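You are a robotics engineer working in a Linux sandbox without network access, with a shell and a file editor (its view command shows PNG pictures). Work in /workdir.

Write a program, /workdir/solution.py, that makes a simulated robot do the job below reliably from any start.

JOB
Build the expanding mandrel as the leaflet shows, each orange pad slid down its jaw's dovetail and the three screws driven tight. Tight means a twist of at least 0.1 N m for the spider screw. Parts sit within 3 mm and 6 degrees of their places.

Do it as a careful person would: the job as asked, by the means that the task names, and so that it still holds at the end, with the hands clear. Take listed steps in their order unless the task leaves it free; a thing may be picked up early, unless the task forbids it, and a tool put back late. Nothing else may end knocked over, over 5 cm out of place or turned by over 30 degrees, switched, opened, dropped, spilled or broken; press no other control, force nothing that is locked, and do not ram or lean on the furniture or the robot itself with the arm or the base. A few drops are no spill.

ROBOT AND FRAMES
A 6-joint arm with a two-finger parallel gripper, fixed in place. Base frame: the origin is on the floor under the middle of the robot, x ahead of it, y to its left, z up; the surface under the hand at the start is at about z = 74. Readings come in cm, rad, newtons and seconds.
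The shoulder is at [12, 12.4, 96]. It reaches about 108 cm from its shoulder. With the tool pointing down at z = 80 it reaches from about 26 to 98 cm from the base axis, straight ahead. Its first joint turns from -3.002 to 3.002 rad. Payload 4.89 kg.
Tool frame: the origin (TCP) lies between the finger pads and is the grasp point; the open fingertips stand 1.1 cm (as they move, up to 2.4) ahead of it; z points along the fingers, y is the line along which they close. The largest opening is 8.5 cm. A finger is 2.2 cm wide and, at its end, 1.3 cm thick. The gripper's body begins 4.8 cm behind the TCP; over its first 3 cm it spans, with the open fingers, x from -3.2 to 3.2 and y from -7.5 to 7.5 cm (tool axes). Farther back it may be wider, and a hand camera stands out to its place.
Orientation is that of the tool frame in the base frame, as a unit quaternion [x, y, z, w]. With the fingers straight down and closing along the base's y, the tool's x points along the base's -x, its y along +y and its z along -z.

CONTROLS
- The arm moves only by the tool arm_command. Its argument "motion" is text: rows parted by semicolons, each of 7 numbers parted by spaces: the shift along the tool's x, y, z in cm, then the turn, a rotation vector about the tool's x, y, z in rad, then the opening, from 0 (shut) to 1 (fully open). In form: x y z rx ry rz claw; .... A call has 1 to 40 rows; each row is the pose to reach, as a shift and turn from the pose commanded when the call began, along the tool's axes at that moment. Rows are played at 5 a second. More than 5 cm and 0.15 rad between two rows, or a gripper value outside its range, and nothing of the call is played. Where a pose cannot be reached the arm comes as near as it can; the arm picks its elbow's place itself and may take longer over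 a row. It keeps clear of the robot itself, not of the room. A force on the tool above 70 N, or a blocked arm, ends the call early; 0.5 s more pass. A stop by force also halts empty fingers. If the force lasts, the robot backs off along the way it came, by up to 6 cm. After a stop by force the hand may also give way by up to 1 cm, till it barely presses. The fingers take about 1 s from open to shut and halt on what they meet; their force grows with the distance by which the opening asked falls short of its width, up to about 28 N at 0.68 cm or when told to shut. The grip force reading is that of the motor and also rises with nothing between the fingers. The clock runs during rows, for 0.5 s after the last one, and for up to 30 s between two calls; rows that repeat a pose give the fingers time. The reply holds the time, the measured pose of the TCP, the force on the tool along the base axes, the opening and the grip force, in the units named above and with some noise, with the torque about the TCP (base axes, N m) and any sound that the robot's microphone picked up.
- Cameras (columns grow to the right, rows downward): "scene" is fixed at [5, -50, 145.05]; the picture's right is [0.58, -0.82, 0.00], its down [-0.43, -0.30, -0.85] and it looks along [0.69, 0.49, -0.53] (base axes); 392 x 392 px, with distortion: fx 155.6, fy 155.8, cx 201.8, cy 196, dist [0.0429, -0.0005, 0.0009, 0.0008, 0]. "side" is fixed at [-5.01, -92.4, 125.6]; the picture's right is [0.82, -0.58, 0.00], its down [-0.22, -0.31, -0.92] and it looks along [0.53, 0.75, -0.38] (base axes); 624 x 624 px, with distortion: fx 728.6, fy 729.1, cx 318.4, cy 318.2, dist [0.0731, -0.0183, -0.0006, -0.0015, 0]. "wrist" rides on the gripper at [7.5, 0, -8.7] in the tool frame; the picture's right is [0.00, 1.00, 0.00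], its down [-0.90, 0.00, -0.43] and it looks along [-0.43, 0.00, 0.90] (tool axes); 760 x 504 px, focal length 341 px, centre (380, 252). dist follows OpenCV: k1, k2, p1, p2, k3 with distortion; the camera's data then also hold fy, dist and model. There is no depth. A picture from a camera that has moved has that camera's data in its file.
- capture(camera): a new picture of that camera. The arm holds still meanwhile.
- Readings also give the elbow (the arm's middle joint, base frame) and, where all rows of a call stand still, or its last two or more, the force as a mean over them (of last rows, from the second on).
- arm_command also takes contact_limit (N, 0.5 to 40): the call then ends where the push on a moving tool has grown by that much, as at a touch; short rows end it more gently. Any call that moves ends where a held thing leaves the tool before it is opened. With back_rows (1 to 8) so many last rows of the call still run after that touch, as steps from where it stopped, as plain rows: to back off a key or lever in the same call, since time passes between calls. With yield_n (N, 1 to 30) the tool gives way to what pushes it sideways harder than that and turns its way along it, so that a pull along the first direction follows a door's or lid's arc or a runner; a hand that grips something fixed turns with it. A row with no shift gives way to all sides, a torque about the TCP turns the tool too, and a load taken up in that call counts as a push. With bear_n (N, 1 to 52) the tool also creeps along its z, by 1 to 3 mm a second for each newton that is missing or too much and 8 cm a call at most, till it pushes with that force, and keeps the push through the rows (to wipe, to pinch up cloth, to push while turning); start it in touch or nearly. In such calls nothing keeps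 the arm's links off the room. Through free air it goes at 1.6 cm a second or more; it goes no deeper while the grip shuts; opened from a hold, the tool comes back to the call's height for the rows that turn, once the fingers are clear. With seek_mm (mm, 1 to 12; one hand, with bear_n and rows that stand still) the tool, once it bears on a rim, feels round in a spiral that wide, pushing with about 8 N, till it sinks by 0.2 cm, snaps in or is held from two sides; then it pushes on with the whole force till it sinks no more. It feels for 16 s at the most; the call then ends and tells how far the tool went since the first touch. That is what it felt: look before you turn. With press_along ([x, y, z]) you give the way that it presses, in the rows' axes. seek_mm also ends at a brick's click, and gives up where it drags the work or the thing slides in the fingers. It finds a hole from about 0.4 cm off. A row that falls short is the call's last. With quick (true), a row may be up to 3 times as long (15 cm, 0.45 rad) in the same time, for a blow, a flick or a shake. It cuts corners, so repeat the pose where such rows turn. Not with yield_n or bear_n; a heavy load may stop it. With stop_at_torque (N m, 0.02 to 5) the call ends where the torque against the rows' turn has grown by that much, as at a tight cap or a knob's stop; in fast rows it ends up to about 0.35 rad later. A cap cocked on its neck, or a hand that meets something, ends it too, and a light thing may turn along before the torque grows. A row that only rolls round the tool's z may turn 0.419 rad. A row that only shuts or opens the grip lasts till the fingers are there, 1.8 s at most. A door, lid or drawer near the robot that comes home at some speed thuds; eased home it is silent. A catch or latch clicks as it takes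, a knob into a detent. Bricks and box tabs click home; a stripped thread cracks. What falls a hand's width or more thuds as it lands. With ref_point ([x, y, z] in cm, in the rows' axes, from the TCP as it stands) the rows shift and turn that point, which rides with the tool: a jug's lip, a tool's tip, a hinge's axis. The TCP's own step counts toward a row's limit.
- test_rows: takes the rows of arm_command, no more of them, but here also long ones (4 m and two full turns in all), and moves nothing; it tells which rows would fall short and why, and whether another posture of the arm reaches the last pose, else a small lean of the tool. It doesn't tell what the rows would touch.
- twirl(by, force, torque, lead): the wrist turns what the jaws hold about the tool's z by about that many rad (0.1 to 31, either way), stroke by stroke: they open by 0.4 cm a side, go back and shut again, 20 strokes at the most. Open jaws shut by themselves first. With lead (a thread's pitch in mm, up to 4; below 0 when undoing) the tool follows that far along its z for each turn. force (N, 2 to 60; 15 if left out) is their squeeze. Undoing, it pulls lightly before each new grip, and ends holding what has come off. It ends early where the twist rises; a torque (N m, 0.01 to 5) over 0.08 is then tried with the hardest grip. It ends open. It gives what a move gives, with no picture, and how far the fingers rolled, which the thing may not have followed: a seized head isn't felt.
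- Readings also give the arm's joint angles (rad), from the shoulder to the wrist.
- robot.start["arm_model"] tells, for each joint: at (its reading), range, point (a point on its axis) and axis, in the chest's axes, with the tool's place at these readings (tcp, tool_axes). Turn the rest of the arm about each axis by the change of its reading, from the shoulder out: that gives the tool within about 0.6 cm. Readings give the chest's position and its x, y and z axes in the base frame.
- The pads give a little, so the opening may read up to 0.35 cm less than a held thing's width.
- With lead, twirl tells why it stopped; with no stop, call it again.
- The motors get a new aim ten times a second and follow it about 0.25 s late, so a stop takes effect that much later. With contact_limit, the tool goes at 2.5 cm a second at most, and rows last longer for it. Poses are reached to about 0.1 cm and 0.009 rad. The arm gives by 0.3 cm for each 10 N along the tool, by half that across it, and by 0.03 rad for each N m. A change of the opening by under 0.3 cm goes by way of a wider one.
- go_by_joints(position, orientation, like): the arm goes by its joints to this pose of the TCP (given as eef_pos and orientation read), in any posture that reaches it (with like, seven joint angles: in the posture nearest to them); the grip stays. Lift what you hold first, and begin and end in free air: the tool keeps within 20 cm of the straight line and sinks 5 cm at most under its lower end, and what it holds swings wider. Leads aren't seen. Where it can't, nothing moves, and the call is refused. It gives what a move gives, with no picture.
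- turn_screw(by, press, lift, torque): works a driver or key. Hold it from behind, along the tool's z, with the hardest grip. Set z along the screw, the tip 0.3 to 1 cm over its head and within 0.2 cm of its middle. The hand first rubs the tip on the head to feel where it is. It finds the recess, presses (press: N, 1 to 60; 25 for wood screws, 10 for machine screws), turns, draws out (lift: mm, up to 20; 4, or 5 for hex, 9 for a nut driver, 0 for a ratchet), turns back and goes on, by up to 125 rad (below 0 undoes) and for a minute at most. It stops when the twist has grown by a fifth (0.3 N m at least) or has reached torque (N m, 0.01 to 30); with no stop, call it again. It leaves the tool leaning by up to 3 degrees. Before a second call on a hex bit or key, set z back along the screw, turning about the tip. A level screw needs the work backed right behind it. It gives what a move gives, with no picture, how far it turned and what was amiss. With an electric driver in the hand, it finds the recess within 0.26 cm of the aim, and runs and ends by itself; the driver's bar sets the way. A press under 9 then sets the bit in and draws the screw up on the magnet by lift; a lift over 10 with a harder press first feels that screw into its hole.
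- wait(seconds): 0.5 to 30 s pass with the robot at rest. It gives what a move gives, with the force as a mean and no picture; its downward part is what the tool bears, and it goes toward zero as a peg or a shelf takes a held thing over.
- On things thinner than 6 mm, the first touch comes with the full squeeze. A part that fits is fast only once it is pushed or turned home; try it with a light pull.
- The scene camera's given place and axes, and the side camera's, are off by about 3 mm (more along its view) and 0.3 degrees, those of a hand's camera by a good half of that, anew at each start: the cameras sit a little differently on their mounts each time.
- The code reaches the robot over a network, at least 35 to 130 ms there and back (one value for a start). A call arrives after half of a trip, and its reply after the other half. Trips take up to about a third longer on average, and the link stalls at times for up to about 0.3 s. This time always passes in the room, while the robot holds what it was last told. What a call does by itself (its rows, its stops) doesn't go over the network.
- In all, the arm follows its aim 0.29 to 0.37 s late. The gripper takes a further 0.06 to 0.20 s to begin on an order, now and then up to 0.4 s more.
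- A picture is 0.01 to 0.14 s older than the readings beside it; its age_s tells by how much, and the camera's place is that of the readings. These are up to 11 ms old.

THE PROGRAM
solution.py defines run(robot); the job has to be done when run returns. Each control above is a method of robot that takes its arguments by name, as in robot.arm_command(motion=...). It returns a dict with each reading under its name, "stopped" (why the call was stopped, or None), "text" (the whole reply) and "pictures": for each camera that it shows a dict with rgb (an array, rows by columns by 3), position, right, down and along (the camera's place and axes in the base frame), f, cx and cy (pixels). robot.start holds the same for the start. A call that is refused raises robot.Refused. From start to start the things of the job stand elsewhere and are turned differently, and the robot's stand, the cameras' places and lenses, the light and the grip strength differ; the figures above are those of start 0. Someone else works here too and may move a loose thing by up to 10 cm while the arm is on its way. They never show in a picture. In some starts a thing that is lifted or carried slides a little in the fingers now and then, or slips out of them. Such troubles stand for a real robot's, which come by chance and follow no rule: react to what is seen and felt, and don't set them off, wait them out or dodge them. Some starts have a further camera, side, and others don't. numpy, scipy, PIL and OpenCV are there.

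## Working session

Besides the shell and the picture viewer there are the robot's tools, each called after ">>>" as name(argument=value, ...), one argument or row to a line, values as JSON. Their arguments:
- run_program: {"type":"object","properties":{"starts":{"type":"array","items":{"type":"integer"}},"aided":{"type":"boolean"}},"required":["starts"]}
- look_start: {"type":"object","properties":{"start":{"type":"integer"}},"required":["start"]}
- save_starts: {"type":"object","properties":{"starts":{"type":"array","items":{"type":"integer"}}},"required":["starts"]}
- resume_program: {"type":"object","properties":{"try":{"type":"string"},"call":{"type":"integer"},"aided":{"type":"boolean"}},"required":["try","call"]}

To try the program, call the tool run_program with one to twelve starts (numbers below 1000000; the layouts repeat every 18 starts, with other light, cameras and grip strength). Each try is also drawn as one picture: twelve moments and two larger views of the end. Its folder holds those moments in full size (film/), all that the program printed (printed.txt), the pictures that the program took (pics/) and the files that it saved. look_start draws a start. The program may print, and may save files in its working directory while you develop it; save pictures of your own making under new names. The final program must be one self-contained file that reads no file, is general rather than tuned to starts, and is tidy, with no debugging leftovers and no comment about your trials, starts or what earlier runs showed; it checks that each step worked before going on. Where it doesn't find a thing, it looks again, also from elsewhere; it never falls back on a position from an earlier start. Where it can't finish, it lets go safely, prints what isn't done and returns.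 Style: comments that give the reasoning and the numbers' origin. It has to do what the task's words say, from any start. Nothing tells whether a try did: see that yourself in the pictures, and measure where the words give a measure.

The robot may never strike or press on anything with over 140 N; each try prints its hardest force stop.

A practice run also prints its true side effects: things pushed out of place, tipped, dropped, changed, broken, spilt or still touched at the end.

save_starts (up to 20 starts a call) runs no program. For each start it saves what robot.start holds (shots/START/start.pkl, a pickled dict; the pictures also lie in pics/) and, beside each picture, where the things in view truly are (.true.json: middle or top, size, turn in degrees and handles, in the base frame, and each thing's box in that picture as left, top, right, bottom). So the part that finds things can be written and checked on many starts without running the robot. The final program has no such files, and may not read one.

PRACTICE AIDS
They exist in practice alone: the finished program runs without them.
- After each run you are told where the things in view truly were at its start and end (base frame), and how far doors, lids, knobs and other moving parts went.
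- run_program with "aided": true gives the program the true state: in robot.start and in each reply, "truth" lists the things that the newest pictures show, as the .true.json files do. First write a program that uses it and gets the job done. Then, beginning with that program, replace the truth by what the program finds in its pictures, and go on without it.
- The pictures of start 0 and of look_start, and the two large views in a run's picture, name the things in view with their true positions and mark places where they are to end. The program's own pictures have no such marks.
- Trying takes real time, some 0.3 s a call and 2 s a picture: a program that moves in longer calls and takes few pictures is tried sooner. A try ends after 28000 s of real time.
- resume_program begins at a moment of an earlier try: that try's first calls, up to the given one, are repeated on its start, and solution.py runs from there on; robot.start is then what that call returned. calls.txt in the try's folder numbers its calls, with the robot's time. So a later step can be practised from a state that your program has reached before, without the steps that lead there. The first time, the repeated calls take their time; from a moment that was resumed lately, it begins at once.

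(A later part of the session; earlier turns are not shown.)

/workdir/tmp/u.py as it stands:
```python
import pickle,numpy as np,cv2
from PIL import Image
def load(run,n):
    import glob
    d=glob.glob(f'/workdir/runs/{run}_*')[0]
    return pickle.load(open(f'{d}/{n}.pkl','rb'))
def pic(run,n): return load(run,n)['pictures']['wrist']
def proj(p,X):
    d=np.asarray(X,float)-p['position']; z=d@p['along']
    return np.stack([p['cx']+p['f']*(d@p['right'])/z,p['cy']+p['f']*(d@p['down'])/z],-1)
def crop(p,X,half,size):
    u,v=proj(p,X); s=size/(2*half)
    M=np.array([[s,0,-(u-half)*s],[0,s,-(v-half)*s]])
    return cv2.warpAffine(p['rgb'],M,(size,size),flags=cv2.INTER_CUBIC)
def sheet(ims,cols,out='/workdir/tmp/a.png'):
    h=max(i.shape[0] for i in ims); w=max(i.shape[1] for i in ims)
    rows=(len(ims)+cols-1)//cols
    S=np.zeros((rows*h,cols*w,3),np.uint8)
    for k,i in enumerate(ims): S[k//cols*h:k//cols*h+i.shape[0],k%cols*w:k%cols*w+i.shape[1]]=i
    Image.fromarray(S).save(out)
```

View /workdir/tmp/a.png

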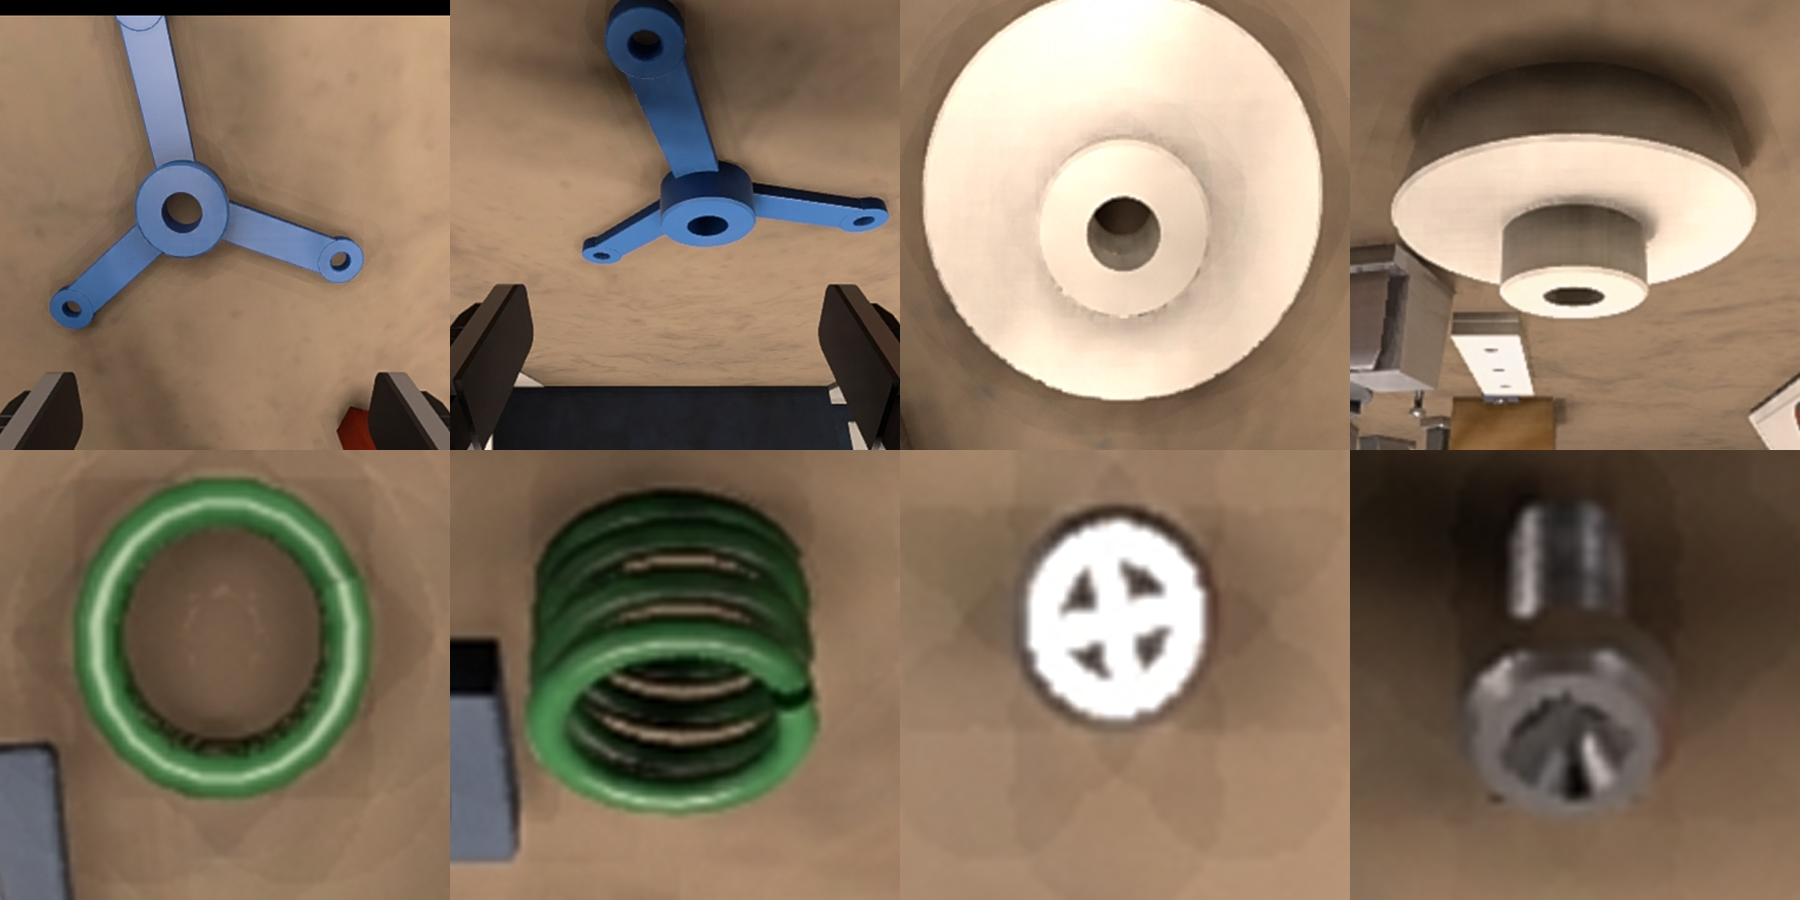

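View /workdir/tmp/b.png

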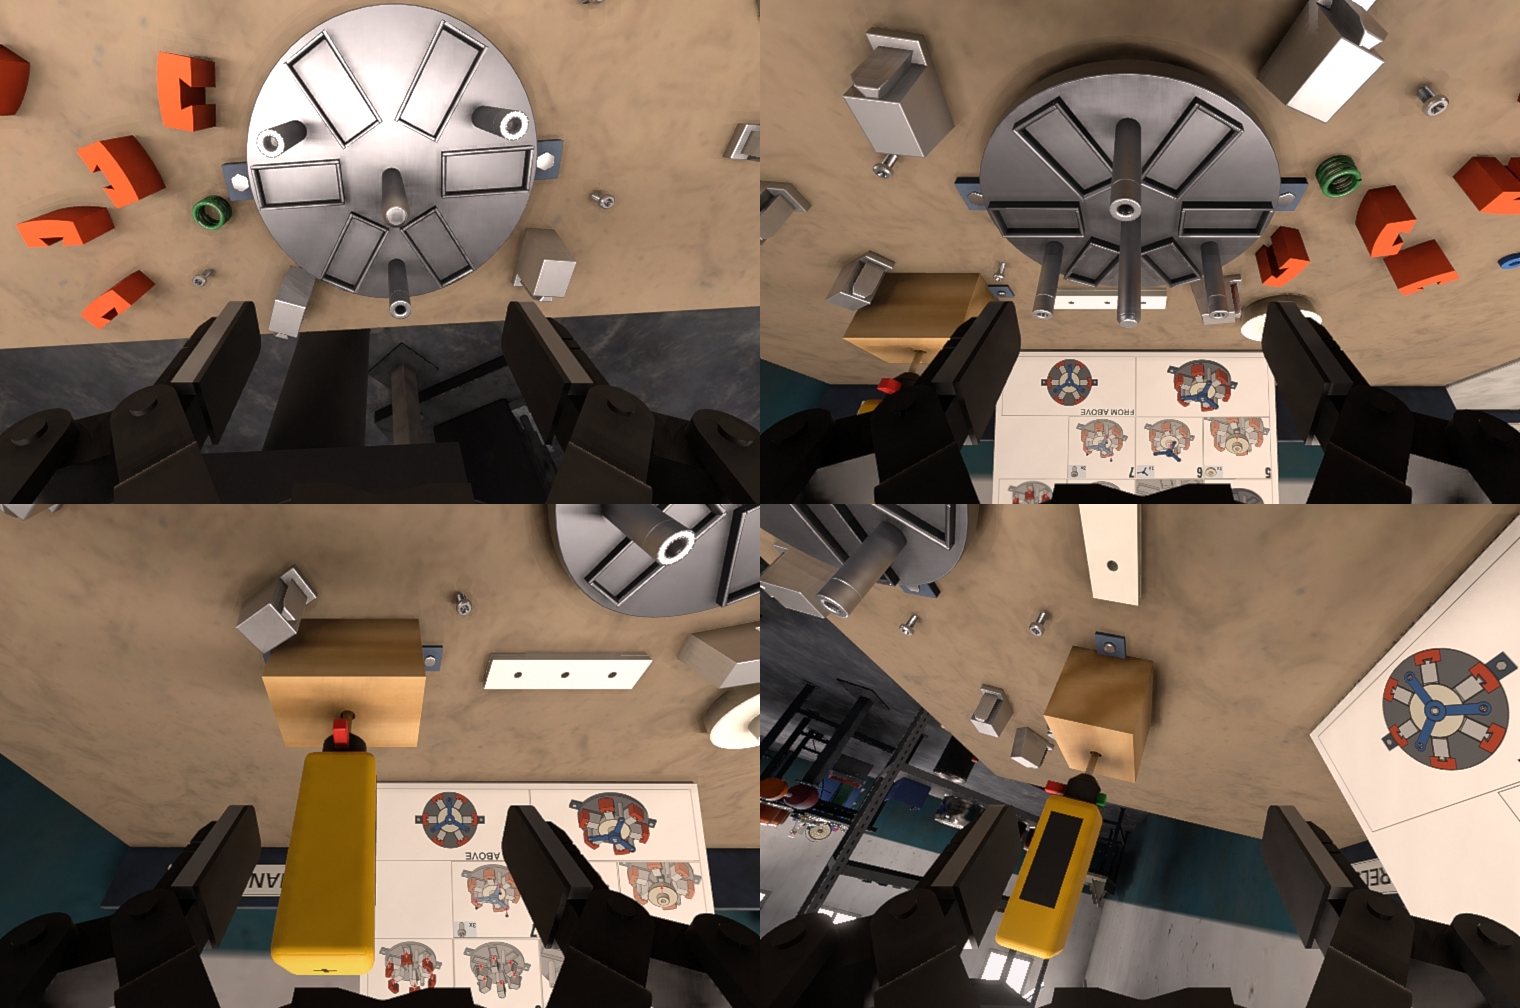

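```bash
cd /workdir/tmp; cat >> u.py <<'E'
def rect(p,c,half,size,z,yaw=0):
    s=2*half/size
    g=(np.arange(size)+.5)*s-half
    ax=np.array([np.cos(yaw),np.sin(yaw),0]); ay=np.array([-np.sin(yaw),np.cos(yaw),0])
    X=np.array([c[0],c[1],z])+g[None,:,None]*ax-g[:,None,None]*ay
    uv=(proj(p,X)-0.5).astype(np.float32)
    return cv2.remap(p['rgb'],uv[...,0],uv[...,1],cv2.INTER_CUBIC)
def grid(im,half,step=1):
    im=im.copy(); n=im.shape[0]
    for v in np.arange(-np.floor(half/step)*step,half,step):
        k=int(round((v+half)/(2*half)*n-0.5))
        if 0<=k<n:
            im[k,::4]=(0,255,0); im[::4,k]=(0,255,0)
    return im
E
python3 -c "
from u import *
sheet([grid(rect(pic('004',n),[49.5,-15.2],11,880,75.6),11) for n in ['base0','base3']],2)
"
```

```text
(no output)
```

View /workdir/tmp/a.png

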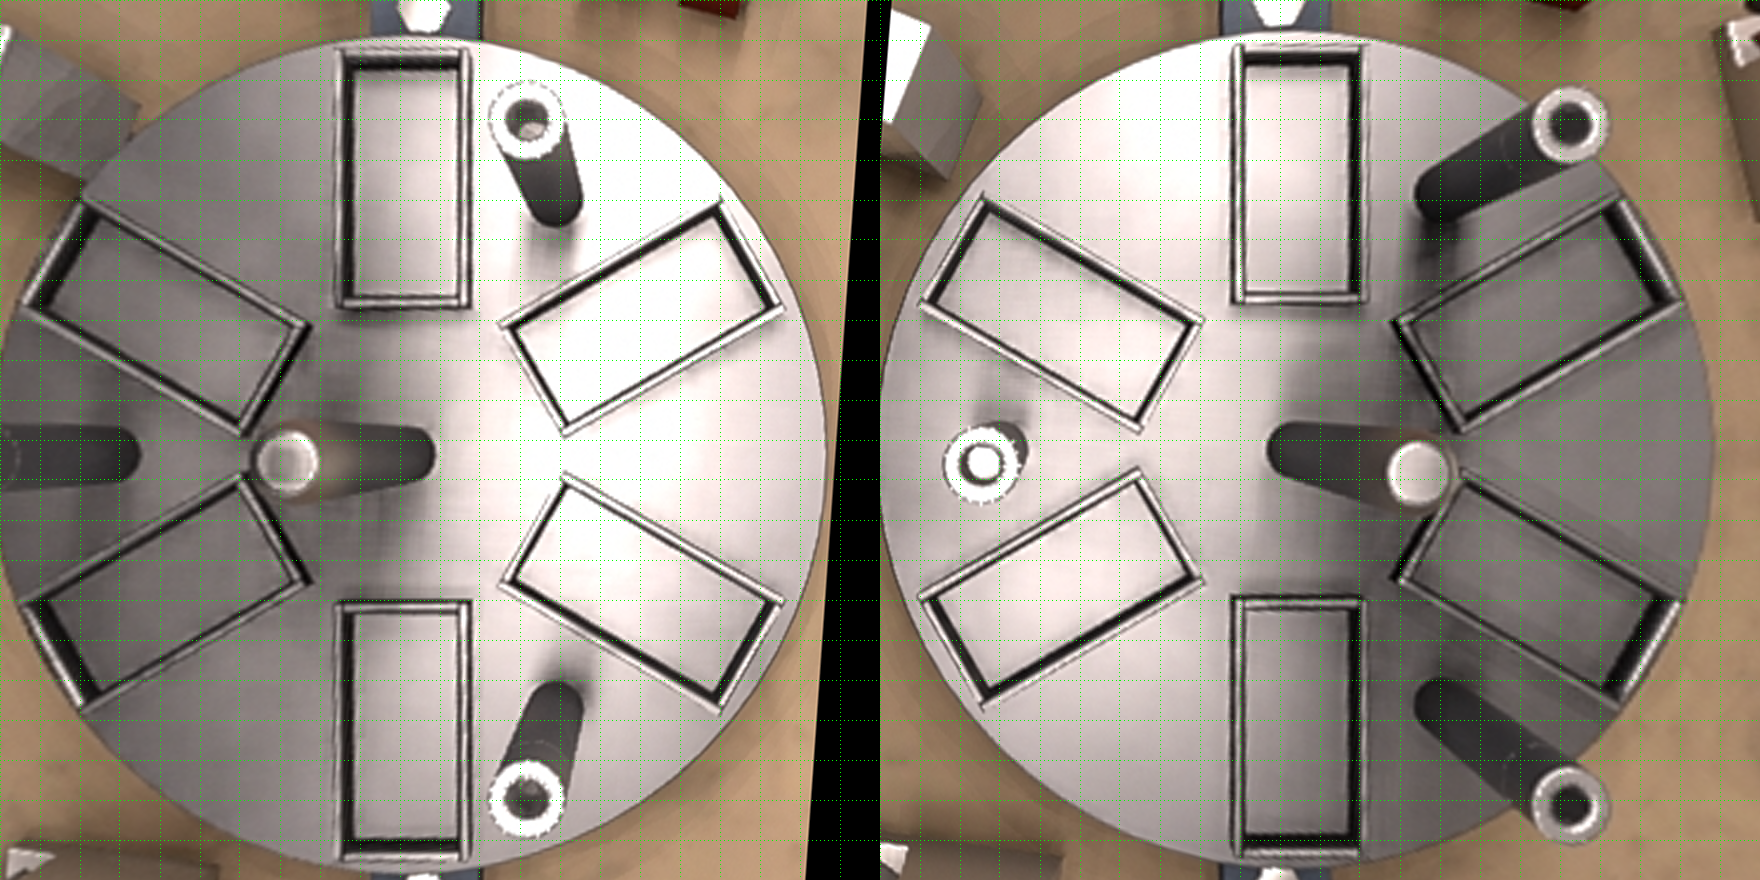

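```bash
cd /workdir/tmp; cat > meas.py <<'E'
from u import *
from scipy.spatial.transform import Rotation as Rot
from scipy.ndimage import map_coordinates
class V:
    def __init__(s,p,chan=None):
        s.p=p; s.R0=np.column_stack([p['right'],p['down'],p['along']]); u,_,vt=np.linalg.svd(s.R0); s.R0=u@vt
        s.c0=np.array(p['position'],float); s.f=p['f']; s.cc=np.array([p['cx'],p['cy']])
        s.im=cv2.GaussianBlur(p['rgb'].astype(np.float32),(0,0),0.5); s.set(np.zeros(7))
    def set(s,h):
        s.R=s.R0@Rot.from_rotvec(h[3:6]).as_matrix(); s.c=s.c0+s.R0@h[:3]; s.f=s.p['f']*(1+(h[6] if len(h)>6 else 0))
    def proj(s,X):
        d=(X-s.c)@s.R; return s.cc+s.f*d[...,:2]/d[...,2:]
    def samp(s,uv):
        uv=(uv-0.5).astype(np.float32); sh=uv.shape[:-1]; uv=uv.reshape(sh[0],-1,2)
        return cv2.remap(s.im,uv[...,0],uv[...,1],cv2.INTER_CUBIC,borderMode=cv2.BORDER_REPLICATE).reshape(*sh,-1)
def seg(a,b,n,m=0.12):
    a=np.array(a,float);b=np.array(b,float); t=np.linspace(m,1-m,n)[:,None]
    return np.hstack([a+(b-a)*t,np.tile((b-a)/np.linalg.norm(b-a),(n,1))])
def circ(c,r,n,a0=0,a1=2*np.pi):
    a=a0+(a1-a0)*(np.arange(n)+.5)/n; z=0*a
    return np.column_stack([c[0]+r*np.cos(a),c[1]+r*np.sin(a),z+c[2],-np.sin(a),np.cos(a),z])
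def place(E,x,y,z,yaw):
    R=Rot.from_rotvec([0,0,yaw]).as_matrix()
    return np.hstack([E[:,:3]@R.T+[x,y,z],E[:,3:6]@R.T,E[:,6:]])
def match(v,E,reach):
    uv=v.proj(E[:,:3]); t=v.proj(E[:,:3]+0.01*E[:,3:6])-uv; t/=np.linalg.norm(t,axis=1)[:,None]+1e-12
    n=np.column_stack([-t[:,1],t[:,0]]); o=np.arange(-reach-.5,reach+.51,0.25)
    pr=v.samp(uv[:,None,None]+n[:,None,None]*o[None,:,None,None]+t[:,None,None]*np.array([-1.,0,1])[None,None,:,None]).mean(2)
    g=np.linalg.norm(pr[:,4:]-pr[:,:-4],axis=-1); o=o[2:-2]
    k=np.argmax(g*np.exp(-0.5*(o/(reach*0.8))**2),1); 
    i=np.arange(len(k))
    for _ in range(6):
        k=np.clip(k,1,len(o)-2); k=k+np.argmax(np.stack([g[i,k-1],g[i,k],g[i,k+1]]),0)-1
    ok=(k>0)&(k<len(o)-1); k=np.clip(k,1,len(o)-2)
    a,b,c=g[i,k-1],g[i,k],g[i,k+1]
    d=o[k]+0.25*np.clip(0.5*(a-c)/(a-2*b+c-1e-9),-1,1)
    ok&=(b>6)&(uv[:,0]>5)&(uv[:,0]<755)&(uv[:,1]>5)&(uv[:,1]<499)
    return uv+n*d[:,None],n,ok*np.minimum(1,b/25)
def fit(jobs,P,free,reaches,verbose=True):
    """jobs: (view, fn(P,cam)->(E,vis))"""
    def he(P): return np.array([P[k] for k in ['hx','hy','hz','ha','hb','hc','hf']])
    for reach in reaches:
        M=[]
        for v,fn in jobs:
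            v.set(he(P)); E,vis=fn(P,v.c); q,n,w=match(v,E,reach); M.append((q,n,w*vis))
        def res(P):
            out=[]
            for (v,fn),(q,n,w) in zip(jobs,M):
                v.set(he(P)); out.append(((v.proj(fn(P,v.c)[0][:,:3])-q)*n).sum(1))
            return np.concatenate(out)
        w0=np.concatenate([m[2] for m in M]); r=res(P)
        J=np.column_stack([(res({**P,k:P[k]+1e-4})-r)/1e-4 for k in free]); dx=np.zeros(len(free))
        for _ in range(8):
            w=w0/(1+((r+J@dx)/max(0.3,reach/5))**2); H=J.T@(J*w[:,None])+1e-2*np.eye(len(free)); dx=-np.linalg.solve(H,J.T@(w*r))
        for k,d in zip(free,dx): P[k]+=d
    r=res(P); sd=np.sqrt(np.diag(np.linalg.inv(H)))*0.4
    if verbose: print('med',np.median(abs(r[w0>0])),(w0>0).sum(),' '.join(f'{k}={P[k]:.4f}({s:.3f})' for k,s in zip(free,sd)))
    return P
def draw(v,E,vis,X,half,size):
    u,w=v.proj(np.array(X,float)); s=size/(2*half)
    M=np.array([[s,0,-(u-0.5-half)*s],[0,s,-(w-0.5-half)*s]])
    im=cv2.warpAffine(v.p['rgb'],M,(size,size),flags=cv2.INTER_CUBIC)
    for q in (v.proj(E[vis>0,:3])-[u-half,w-half])*s: cv2.circle(im,(int(q[0]*16),int(q[1]*16)),18,(0,255,0),-1,cv2.LINE_AA,4)
    return im
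H0=dict(hx=0,hy=0,hz=0,ha=0,hb=0,hc=0,hf=0)
E
cat > m1.py <<'E'
from meas import *
# first guess by triangulating picked points of the rectified pictures
def back(n,px,z=75.6):
    p=pic('004',n); X=np.array([49.5+(px[0]/40-11),-15.2-(px[1]/40-11),z]); return p['position'],X-p['position']
def tri(rs):
    A=0;b=0
    for c,d in rs:
        d=d/np.linalg.norm(d); M=np.eye(3)-np.outer(d,d); A=A+M; b=b+M@c
    return np.linalg.solve(A,b)
for a,b in [((527,119),(1570-880,125)),((526,798),(1571-880,804)),((288,461),(1417-880,473)),((500,325),(1390-880,321))]:
    print(tri([back('base0',a),back('base3',b)]))
E
python3 m1.py
```

```text
[52.42258858 -9.15873683 81.95572627]
[ 52.41806555 -21.75763646  82.03138405]
[ 48.77071928 -15.46984364  84.17974263]
[ 51.07477901 -12.32376798  76.09916337]
```

```bash
cd /workdir/tmp; cat > m2.py <<'E'
from meas import *
def ray_cyl(X,cam,c,r,z0,z1):
    d=cam-X; p=X[:,:2]-c[:2]; a=(d[:,:2]**2).sum(1); b=(p*d[:,:2]).sum(1); cc=(p**2).sum(1)-r*r
    D=b*b-a*cc; s=np.sqrt(np.maximum(D,0)); t0=(-b-s)/a; t1=(-b+s)/a
    t0=np.maximum(t0,np.maximum(0.002,(z0-X[:,2])/d[:,2])); t1=np.minimum(t1,(z1-X[:,2])/d[:,2])
    return (D>0)&(t1>t0)
def base(P,cam):
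    E=[];vis=[]
    zp,zr,zt=P['zp'],P['zr'],P['zt']
    def add(e,v=True): E.append(e); vis.append(np.broadcast_to(v,len(e)))
    W=lambda e,a=0: place(e,P['x'],P['y'],0,P['yaw']+a)
    add(W(circ([0,0,zp],P['R'],150)))
    posts=[]
    for k in range(6):
        a=np.pi/2+k*np.pi/3
        r0,r1,w=P['r0'],P['r1'],P['w']
        C=[(r0,-w),(r1,-w),(r1,w),(r0,w)]
        for i in range(4):
            A,B=C[i],C[(i+1)%4]; n=10 if i%2==0 else 6
            top=W(seg([*A,zr],[*B,zr],n),a); bot=W(seg([*A,zp],[*B,zp],n),a)
            nin=np.array([-top[0,4],top[0,3],0]); d=cam-top[n//2,:3]; f=nin@d/d[2]
            add(top,f>0.4); add(bot,f>0.4)
        r0,r1,w=r0-P['t'],r1+P['t'],w+P['t']
        C=[(r0,-w),(r1,-w),(r1,w),(r0,w)]
        for i in range(4):
            A,B=C[i],C[(i+1)%4]; n=10 if i%2==0 else 6
            top=W(seg([*A,zr],[*B,zr],n),a); bot=W(seg([*A,zp],[*B,zp],n),a)
            nin=np.array([-top[0,4],top[0,3],0]); d=cam-top[n//2,:3]; f=nin@d/d[2]
            add(top,f<-0.4); add(bot,(f<-0.4)&(i!=1))
    n0=sum(len(e) for e in E)
    for k in range(3):
        a=np.pi+k*2*np.pi/3
        add(W(circ([P['rp'],0,zt],P['ro'],24),a)); add(W(circ([P['rp'],0,zt],P['ri'],16),a)); posts.append(W(np.array([[P['rp'],0,0,1,0,0]]),a)[0,:3])
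    add(W(circ([0,0,P['zs']],P['rs'],20)))
    E=np.vstack(E); vis=np.concatenate(vis).copy()
    for c in posts: vis[:n0]&=~ray_cyl(E[:n0,:3],cam,c,0.85,zp-1,zt)
    vis[:n0]&=~ray_cyl(E[:n0,:3],cam,np.array([P['x'],P['y']]),0.85,zp-1,84.2)
    return E,vis
if __name__=='__main__':
    P=dict(H0,x=48.78,y=-15.45,yaw=0,zp=75.6,zr=76.0,zt=82,R=10.5,r0=3.95,r1=9.85,w=1.42,t=.25,rp=7.28,ro=.7,ri=.35,zs=84.2,rs=.55)
    vs=[V(pic('004',n)) for n in ['base0','base1','base2','base3','base4','base5','baseo0','baseo1','baseo2']]
    jobs=[(v,base) for v in vs]
    fit(jobs,P,['x','y','yaw','hx','hy','hz','ha','hb','hc'],[4,3,2])
    fit(jobs,P,[k for k in P if k!='hf'],[2,2,1.5,1.5,1.5])
    pickle.dump(P,open('Pbase.pkl','wb'))
    fit(jobs,dict(P),[k for k in P],[1.5,1.5])
    fit(jobs,P,[k for k in P if k!='hf'],[1.5])
    sheet([draw(vs[i],*base(P,vs[i].c),[48.8,-15.4,77],160,900) for i in (0,7)],2)
E
python3 m2.py
```

```text
med 0.4735144788097049 2510 x=48.7977(0.001) y=-15.4958(0.001) yaw=0.0011(0.001) hx=-0.0542(0.010) hy=0.1866(0.005) hz=-0.0954(0.003) ha=0.0095(0.000) hb=0.0002(0.001) hc=-0.0025(0.001)
med 0.3205709529044413 2623 hx=-0.0596(0.009) hy=0.6596(0.052) hz=-2.4007(0.183) ha=0.0046(0.000) hb=-0.0003(0.000) hc=-0.0008(0.001) x=48.8050(0.001) y=-15.5418(0.005) yaw=0.0002(0.001) zp=76.0556(0.030) zr=76.6630(0.035) zt=82.7501(0.073) R=11.2719(0.067) r0=4.3246(0.027) r1=10.5209(0.062) w=1.5944(0.014) t=0.3381(0.014) rp=7.9305(0.045) ro=0.7420(0.005) ri=0.4409(0.003) zs=85.2854(0.089) rs=0.5153(0.004)
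med 0.31957616815313317 2628 hx=-0.0637(0.009) hy=0.7346(0.054) hz=-2.5820(0.186) ha=0.0047(0.000) hb=-0.0001(0.000) hc=-0.0011(0.001) hf=-0.0049(0.001) x=48.8060(0.001) y=-15.5484(0.005) yaw=0.0005(0.001) zp=76.1175(0.032) zr=76.7113(0.036) zt=82.8652(0.076) R=11.3760(0.070) r0=4.3679(0.029) r1=10.6267(0.066) w=1.6134(0.014) t=0.3392(0.014) rp=7.9960(0.047) ro=0.7475(0.005) ri=0.4444(0.003) zs=85.4199(0.093) rs=0.5195(0.004)
med 0.3170067880506152 2629 hx=-0.0569(0.009) hy=0.6732(0.052) hz=-2.4569(0.184) ha=0.0045(0.000) hb=-0.0005(0.000) hc=-0.0005(0.001) x=48.8049(0.001) y=-15.5428(0.005) yaw=-0.0001(0.001) zp=76.0720(0.030) zr=76.6725(0.035) zt=82.7706(0.073) R=11.2893(0.067) r0=4.3340(0.028) r1=10.5405(0.063) w=1.6000(0.014) t=0.3381(0.014) rp=7.9446(0.045) ro=0.7433(0.005) ri=0.4417(0.003) zs=85.3112(0.089) rs=0.5162(0.004)
```

View /workdir/tmp/a.png

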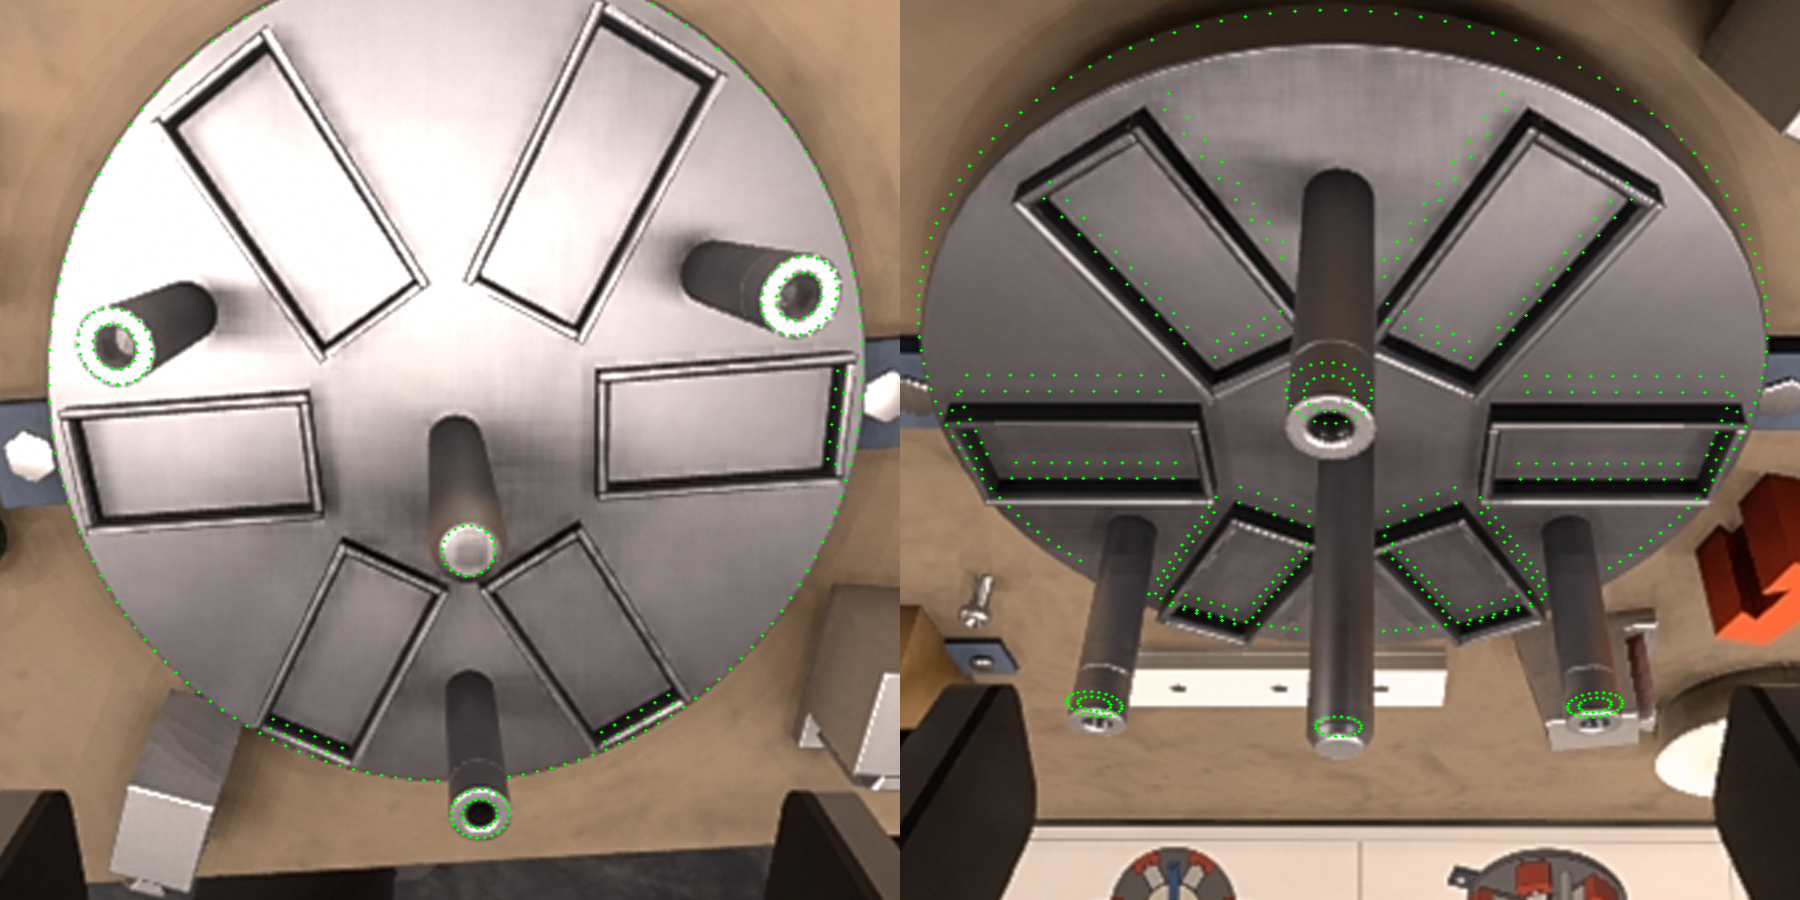

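```bash
cd /workdir/tmp; python3 - <<'E'
import re
s=open('meas.py').read()
s=s.replace("H=J.T@(J*w[:,None])+1e-2*np.eye(len(free)); dx=-np.linalg.solve(H,J.T@(w*r))","H=J.T@(J*w[:,None])+np.diag(1e-2+pw); dx=-np.linalg.solve(H,J.T@(w*r)+pw*np.array([P[k] for k in free]))")
s=s.replace("    for reach in reaches:\n","    pw=np.array([{'hx':50,'hy':50,'hz':50,'ha':1e5,'hb':1e5,'hc':1e5}.get(k,0) for k in free])\n    for reach in reaches:\n")
open('meas.py','w').write(s)
E
cat > m2b.py <<'E'
from m2 import *
from scipy.optimize import least_squares
names=['base0','base1','base2','base3','base4','base5','baseo0','baseo1','baseo2']
vs=[V(pic('004',n)) for n in names]
P=dict(H0,x=48.78,y=-15.45,yaw=0,zp=75.6,zr=76.0,zt=82,R=10.5,r0=3.95,r1=9.85,w=1.42,t=.25,rp=7.28,ro=.7,ri=.35,zs=84.2,rs=.55)
def tops(P,cam):
    E,vis=base(P,cam); vis[150:-140]=False; return E,vis
jobs=[(v,tops) for v in vs]
fit(jobs,P,['x','y','yaw','zp','zt','zs','R','rp','hx','hy','hz','ha','hb','hc'],[7,6,5,4,3,2,2,2])
fit(jobs,P,['x','y','yaw','zp','zt','zs','R','rp','ro','ri','rs','hx','hy','hz','ha','hb','hc'],[2,2,1.5,1.5])
P['zr']=P['zp']+.5
jobs=[(v,base) for v in vs]
fit(jobs,P,['zr','r0','r1','w','t'],[3,2,2,1.5])
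fit(jobs,P,[k for k in P if k!='hf'],[1.5,1.5,1.5])
pickle.dump(P,open('Pbase.pkl','wb'))
sheet([draw(vs[i],*base(P,vs[i].c),[48.8,-15.4,77],160,800) for i in (6,7)],2)
E
python3 m2b.py
```

```text
med 0.42151467964590666 2225 x=48.7893(0.001) y=-15.4631(0.001) yaw=-0.0016(0.001) zp=76.5842(0.008) zt=82.3328(0.016) zs=84.3612(0.020) R=10.0817(0.013) rp=7.1937(0.009) hx=-0.0275(0.008) hy=0.1179(0.013) hz=-0.0226(0.037) ha=0.0002(0.000) hb=-0.0017(0.000) hc=0.0005(0.001)
med 0.33928006688635476 2259 x=48.7921(0.001) y=-15.4594(0.002) yaw=-0.0011(0.001) zp=76.5560(0.010) zt=82.3010(0.021) zs=84.4176(0.026) R=10.0477(0.018) rp=7.1365(0.012) ro=0.6674(0.002) ri=0.3971(0.002) rs=0.4724(0.003) hx=-0.0204(0.007) hy=0.0754(0.016) hz=0.0814(0.050) ha=-0.0002(0.000) hb=-0.0019(0.000) hc=0.0003(0.001)
med 0.32984822297871097 3172 zr=77.2347(0.004) r0=3.6865(0.005) r1=9.6389(0.004) w=1.3419(0.004) t=0.1933(0.005)
med 0.32048678750266546 3155 hx=-0.0185(0.007) hy=0.0932(0.015) hz=0.0729(0.048) ha=0.0003(0.000) hb=-0.0021(0.000) hc=0.0006(0.000) x=48.7912(0.001) y=-15.4582(0.001) yaw=-0.0016(0.001) zp=76.5627(0.010) zr=77.2439(0.012) zt=82.3134(0.021) R=10.0504(0.017) r0=3.6931(0.008) r1=9.6158(0.017) w=1.3372(0.005) t=0.2031(0.006) rp=7.1350(0.012) ro=0.6665(0.002) ri=0.3972(0.002) zs=84.4633(0.025) rs=0.4755(0.003)
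```

View /workdir/tmp/a.png

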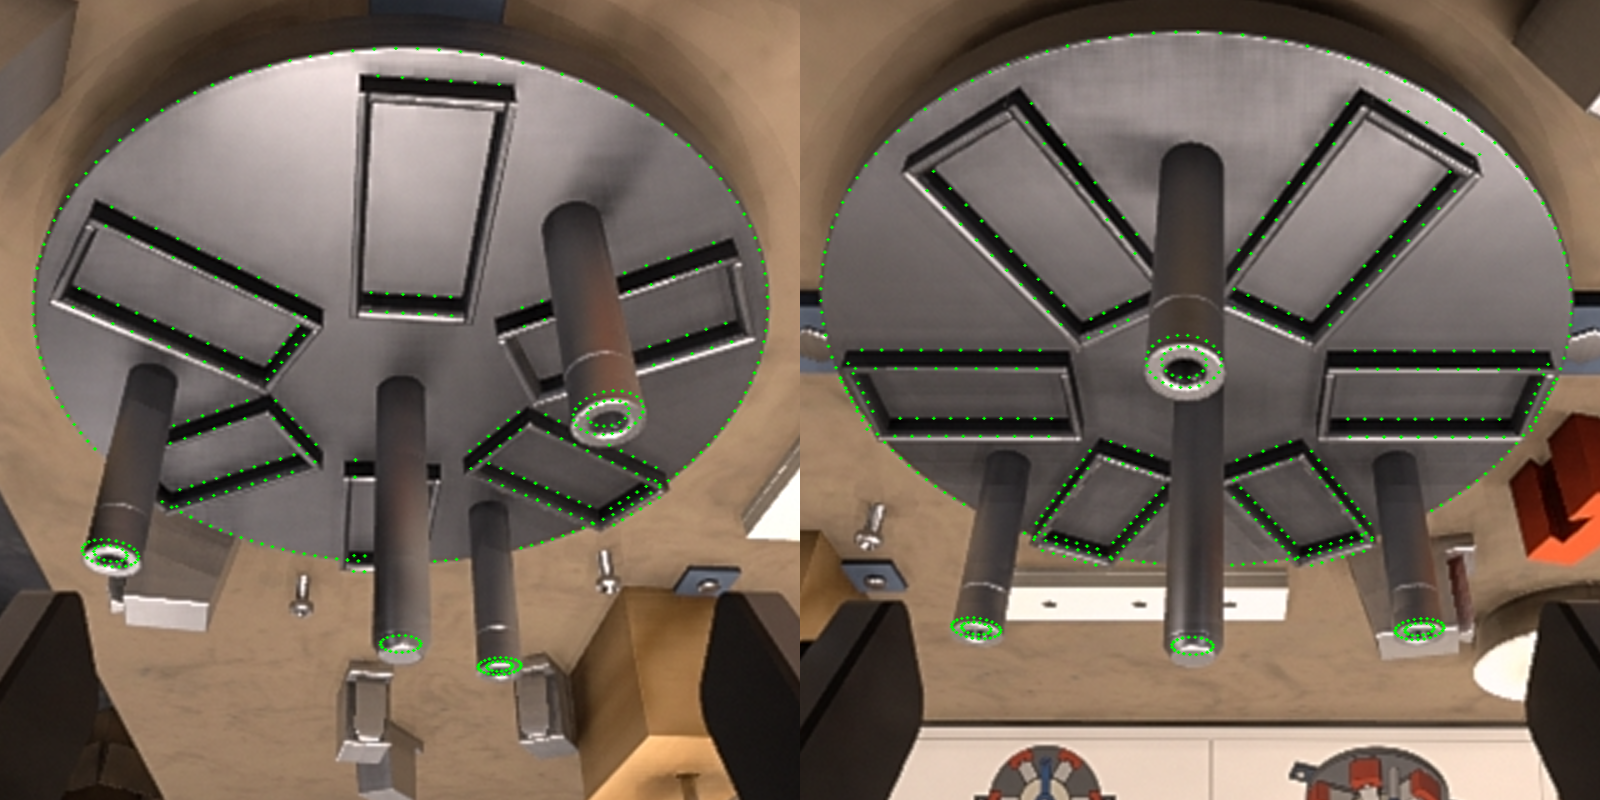

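```bash
cd /workdir/tmp; cat > m2c.py <<'E'
from m2 import *
names=['base0','base1','base2','base3','base4','base5','baseo0','baseo1','baseo2']
vs=[V(pic('004',n)) for n in names]
P=pickle.load(open('Pbase.pkl','rb')); P.update(zt=82.7,zs=84.85,rp=7.0,ro=.66,ri=.36)
jobs=[(v,base) for v in vs]
fit(jobs,P,['zt','zs','rp'],[2,2,1.5])
fit(jobs,P,[k for k in P if k!='hf'],[1.5,1.5,1.5,1.5,1.5])
pickle.dump(P,open('Pbase2.pkl','wb'))
ims=[]
for i in (0,3,6,7):
    for a in (0,2*np.pi/3):
        ims.append(draw(vs[i],*base(P,vs[i].c),[P['x']-7*np.cos(a),P['y']-7*np.sin(a),P['zt']],22,300))
    ims.append(draw(vs[i],*base(P,vs[i].c),[P['x'],P['y'],P['zs']],22,300))
sheet(ims,6)
E
python3 m2c.py
```

```text
med 0.36597966029757095 3180 zt=82.4895(0.002) zs=84.7308(0.006) rp=7.0697(0.002)
med 0.3226571180608867 3284 hx=-0.0264(0.007) hy=0.2151(0.015) hz=0.1385(0.048) ha=0.0040(0.000) hb=-0.0017(0.000) hc=0.0011(0.000) x=48.7912(0.001) y=-15.4531(0.001) yaw=-0.0019(0.001) zp=76.6197(0.010) zr=77.3020(0.012) zt=82.5458(0.021) R=10.0000(0.017) r0=3.6756(0.008) r1=9.5681(0.017) w=1.3270(0.005) t=0.2060(0.006) rp=7.0339(0.012) ro=0.6635(0.002) ri=0.3852(0.002) zs=84.7676(0.025) rs=0.4644(0.003)
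```

View /workdir/tmp/a.png

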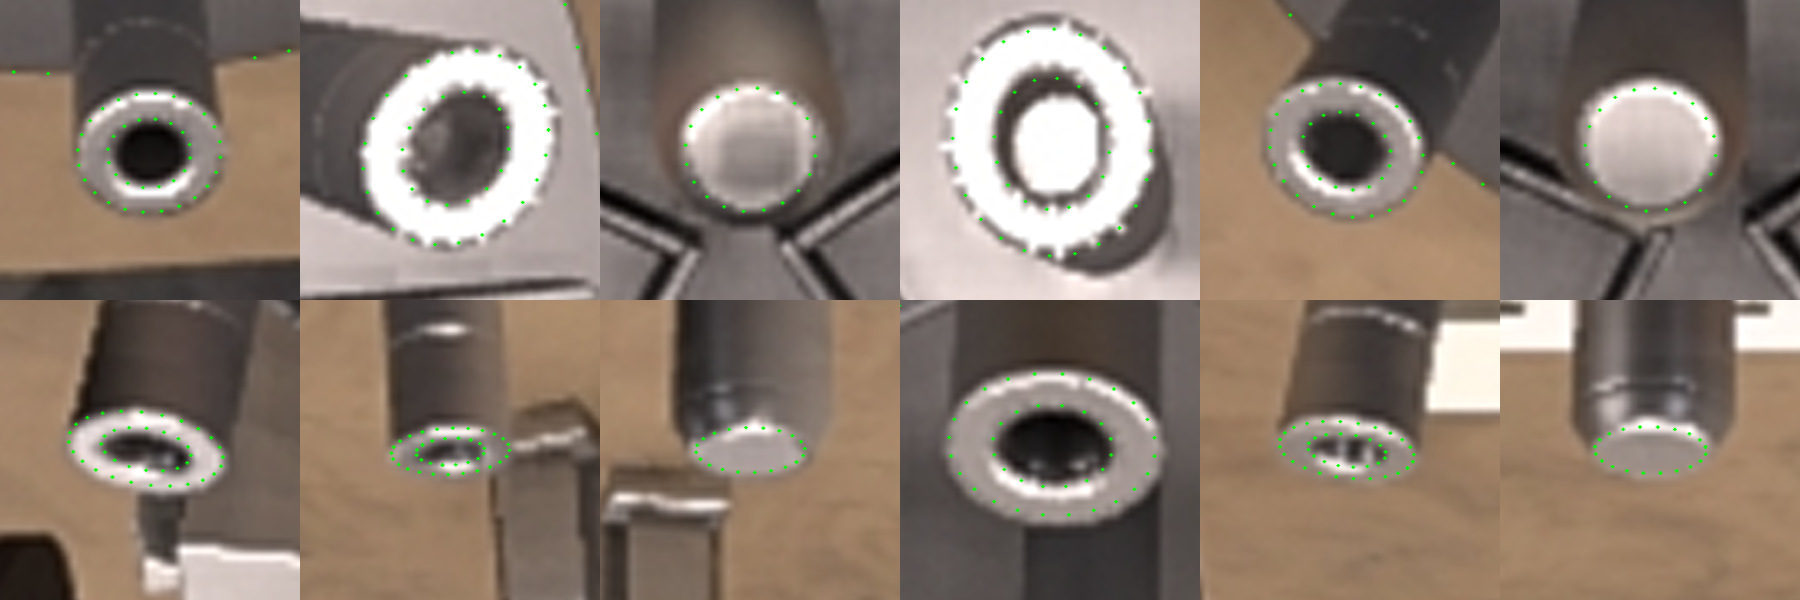

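```bash
cd /workdir/tmp; cat > m3.py <<'E'
from m2 import *
def prism(poly,z0,z1,cam_local,n_per_cm=5,sharp=None):
    """poly ccw; returns edges + front-face visibility"""
    E=[];vis=[]; N=len(poly); poly=np.array(poly,float)
    front=[]
    for i in range(N):
        a,b=poly[i],poly[(i+1)%N]; t=(b-a)/np.linalg.norm(b-a); n=np.array([t[1],-t[0]])
        d=cam_local-np.array([*a,z1]); front.append(n@d[:2]/np.linalg.norm(d))
    return front
def pad(P,cam):
    x0,w,g0,g1,gd,Ra,h=P['px0'],P['pw'],P['pg0'],P['pg1'],P['pgd'],P['pR'],P['ph']
    xb=-x0
    ys=np.linspace(-w,w,9); arc=[(xb-Ra+np.sqrt(Ra*Ra-y*y),y) for y in ys]
    poly=arc+[(x0,w),(x0,g0),(x0+gd,g1),(x0+gd,-g1),(x0,-g0),(x0,-w)]
    cl=Rot.from_rotvec([0,0,-P['pyaw']]).apply(cam-[P['px'],P['py'],P['pz']])
    fr=prism(poly,0,h,cl); E=[];vis=[]
    ns=[2]*8+[8,7,4,8,4,7,8]
    for i in range(15):
        a,b=poly[i],poly[(i+1)%15]
        e=seg([*a,h],[*b,h],ns[i],.25 if ns[i]<5 else .12); E.append(e); vis.append(np.full(len(e),fr[i]<-0.01 or fr[i]>0.1))
        e=seg([*a,0],[*b,0],ns[i],.25 if ns[i]<5 else .12); E.append(e); vis.append(np.full(len(e),fr[i]>0.1 and i not in(10,11,12)))
        if i in (0,8,9,14):
            e=seg([*a,0],[*a,h],8); E.append(e); vis.append(np.full(len(e),min(fr[i],fr[i-1])<-0.02 and max(fr[i],fr[i-1])>0.15))
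    return place(np.vstack(E),P['px'],P['py'],P['pz'],P['pyaw']),np.concatenate(vis)
def jaw(P,cam):
    w,h,xi,xt,xo,xl,hl=[P[k] for k in ['jw','jh','jxi','jxt','jxo','jxl','jhl']]
    cl=Rot.from_rotvec([0,0,-P['jyaw']]).apply(cam-[P['jx'],P['jy'],P['jz']])
    E=[];vis=[]
    def add(a,b,n,v=True,m=.15): e=seg(a,b,n,m); E.append(e); vis.append(np.full(n,v))
    add([xt,-w,h],[xt,w,h],10); add([xo,-w,h],[xo,w,h],10)
    for s in(-1,1):
        add([xt,s*w,h],[xo,s*w,h],12); side=s*cl[1]>w+2
        add([xi,s*w,0],[xl,s*w,0],12,side); add([xi,s*w,0],[xt,s*w,h],8,side or cl[0]<-4); add([xo,s*w,hl],[xo,s*w,h],8,side)
        add([xo,s*w,hl],[xl,s*w,hl],4,side or (cl[0]>3 and s*cl[1]>-1),.3)
    add([xi,-w,0],[xi,w,0],8,cl[0]<-3); add([xl,-w,hl],[xl,w,hl],8,cl[0]>5)
    return place(np.vstack(E),P['jx'],P['jy'],P['jz'],P['jyaw']),np.concatenate(vis)
def spider(P,cam):
    E=[circ([0,0,P['sh']],P['sR'],30),circ([0,0,P['sh']],P['sr'],16)]
    for k in range(3):
        e=[circ([P['sl'],0,P['se']],P['seR'],14,-2,2),circ([P['sl'],0,P['se']],P['ser'],12),seg([2.2,P['sw'],P['sa']],[6,P['sw'],P['sa']],10),seg([2.2,-P['sw'],P['sa']],[6,-P['sw'],P['sa']],10)]
        E.append(place(np.vstack(e),0,0,0,k*2*np.pi/3))
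    E=place(np.vstack(E),P['sx'],P['sy'],74,P['syaw']); return E,np.ones(len(E),bool)
def cone(P,cam):
    E=np.vstack([circ([0,0,P['ch1']],P['cR'],60),circ([0,0,P['ch']],P['cb'],30),circ([0,0,P['ch']],P['cr'],20)])
    E=place(E,P['cx'],P['cy'],74,0); return E,np.ones(len(E),bool)
if __name__=='__main__':
    P=pickle.load(open('Pbase2.pkl','rb'))
    P.update(px=39.7,py=26.3,pz=74,pyaw=np.radians(118),px0=-1,pw=2.1,pg0=.52,pg1=.9,pgd=.72,pR=10,ph=3.4)
    P.update(jx=50.9,jy=-51.8,jz=74,jyaw=np.radians(-58),jw=1.2,jh=4.2,jxi=-2.6,jxt=-1.6,jxo=1.5,jxl=2.6,jhl=.6)
    P.update(sx=53.9,sy=24.3,syaw=np.radians(46),sh=75.8-74,sR=1.7,sr=.75,sl=7,se=.6,seR=.9,ser=.35,sw=.7,sa=.6,cx=68.8,cy=1.8,ch1=2.4,ch=4,cR=4.5,cb=1.6,cr=.75)
    HE=['hx','hy','hz','ha','hb','hc']
    pv=[V(pic('004',n)) for n in ['pad0','pad1','pad2','pad3','pad4','pad5','pado0','pado1']]
    pj=[(v,pad) for v in pv]
    fit(pj,P,['px','py','pyaw','pz'],[8,6,4,3])
    fit(pj,P,['px','py','pyaw','pz','px0','pw','pg0','pg1','pgd','pR','ph']+HE,[3,3,2,2,1.5,1.5])
    jv=[V(pic('004',n)) for n in ['jaw0','jaw1','jaw2','jaw3','jaw4','jaw5','jawo0','jawo1']]
    jj=[(v,jaw) for v in jv]
    fit(jj,P,['jx','jy','jyaw'],[6,4,3])
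    fit(jj,P,['jx','jy','jyaw','jz','jw','jh','jxt','jxo','jxl','jhl'],[4,3,2,2,1.5])
    pickle.dump(P,open('P3.pkl','wb'))
    sheet([draw(v,*jaw(P,v.c),[P['jx'],P['jy'],76],85,400) for v in jv],4)
    sv=[V(pic('004',n)) for n in ['spider0','spider1','spider2']]
    for v in sv: v.set(np.array([P[k] for k in HE]))
    sheet([grid(rect(sv[1].p,[53.9,24.3],10,600,74.6),10)]+[grid(rect(pic('004','jaw5'),[P['jx'],P['jy']],3,600,z,P['jyaw']),3,.5) for z in (78.0,77.5)],3,'b.png')
E
python3 m3.py
```

```text
med 0.43032764443685845 604 px=39.6484(0.001) py=26.2789(0.001) pyaw=2.0577(0.001) pz=74.0859(0.002)
med 0.1815602355264683 604 px=39.6471(0.001) py=26.2755(0.001) pyaw=2.0578(0.001) pz=74.0369(0.007) px0=-1.0101(0.002) pw=2.0907(0.002) pg0=0.5107(0.009) pg1=0.9089(0.009) pgd=0.6981(0.003) pR=10.0755(0.222) ph=3.3609(0.006) hx=-0.0573(0.011) hy=0.1158(0.011) hz=0.2970(0.010) ha=0.0007(0.001) hb=-0.0003(0.001) hc=0.0009(0.000)
med 0.8443058017833746 465 jx=50.8179(0.002) jy=-51.8296(0.002) jyaw=-1.0164(0.001)
med 0.20278617972580043 424 jx=50.8366(0.004) jy=-51.8987(0.005) jyaw=-1.0146(0.001) jz=74.1503(0.008) jw=1.1787(0.001) jh=4.0651(0.009) jxt=-1.6483(0.007) jxo=1.3614(0.007) jxl=2.5531(0.009) jhl=0.6280(0.013)
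```

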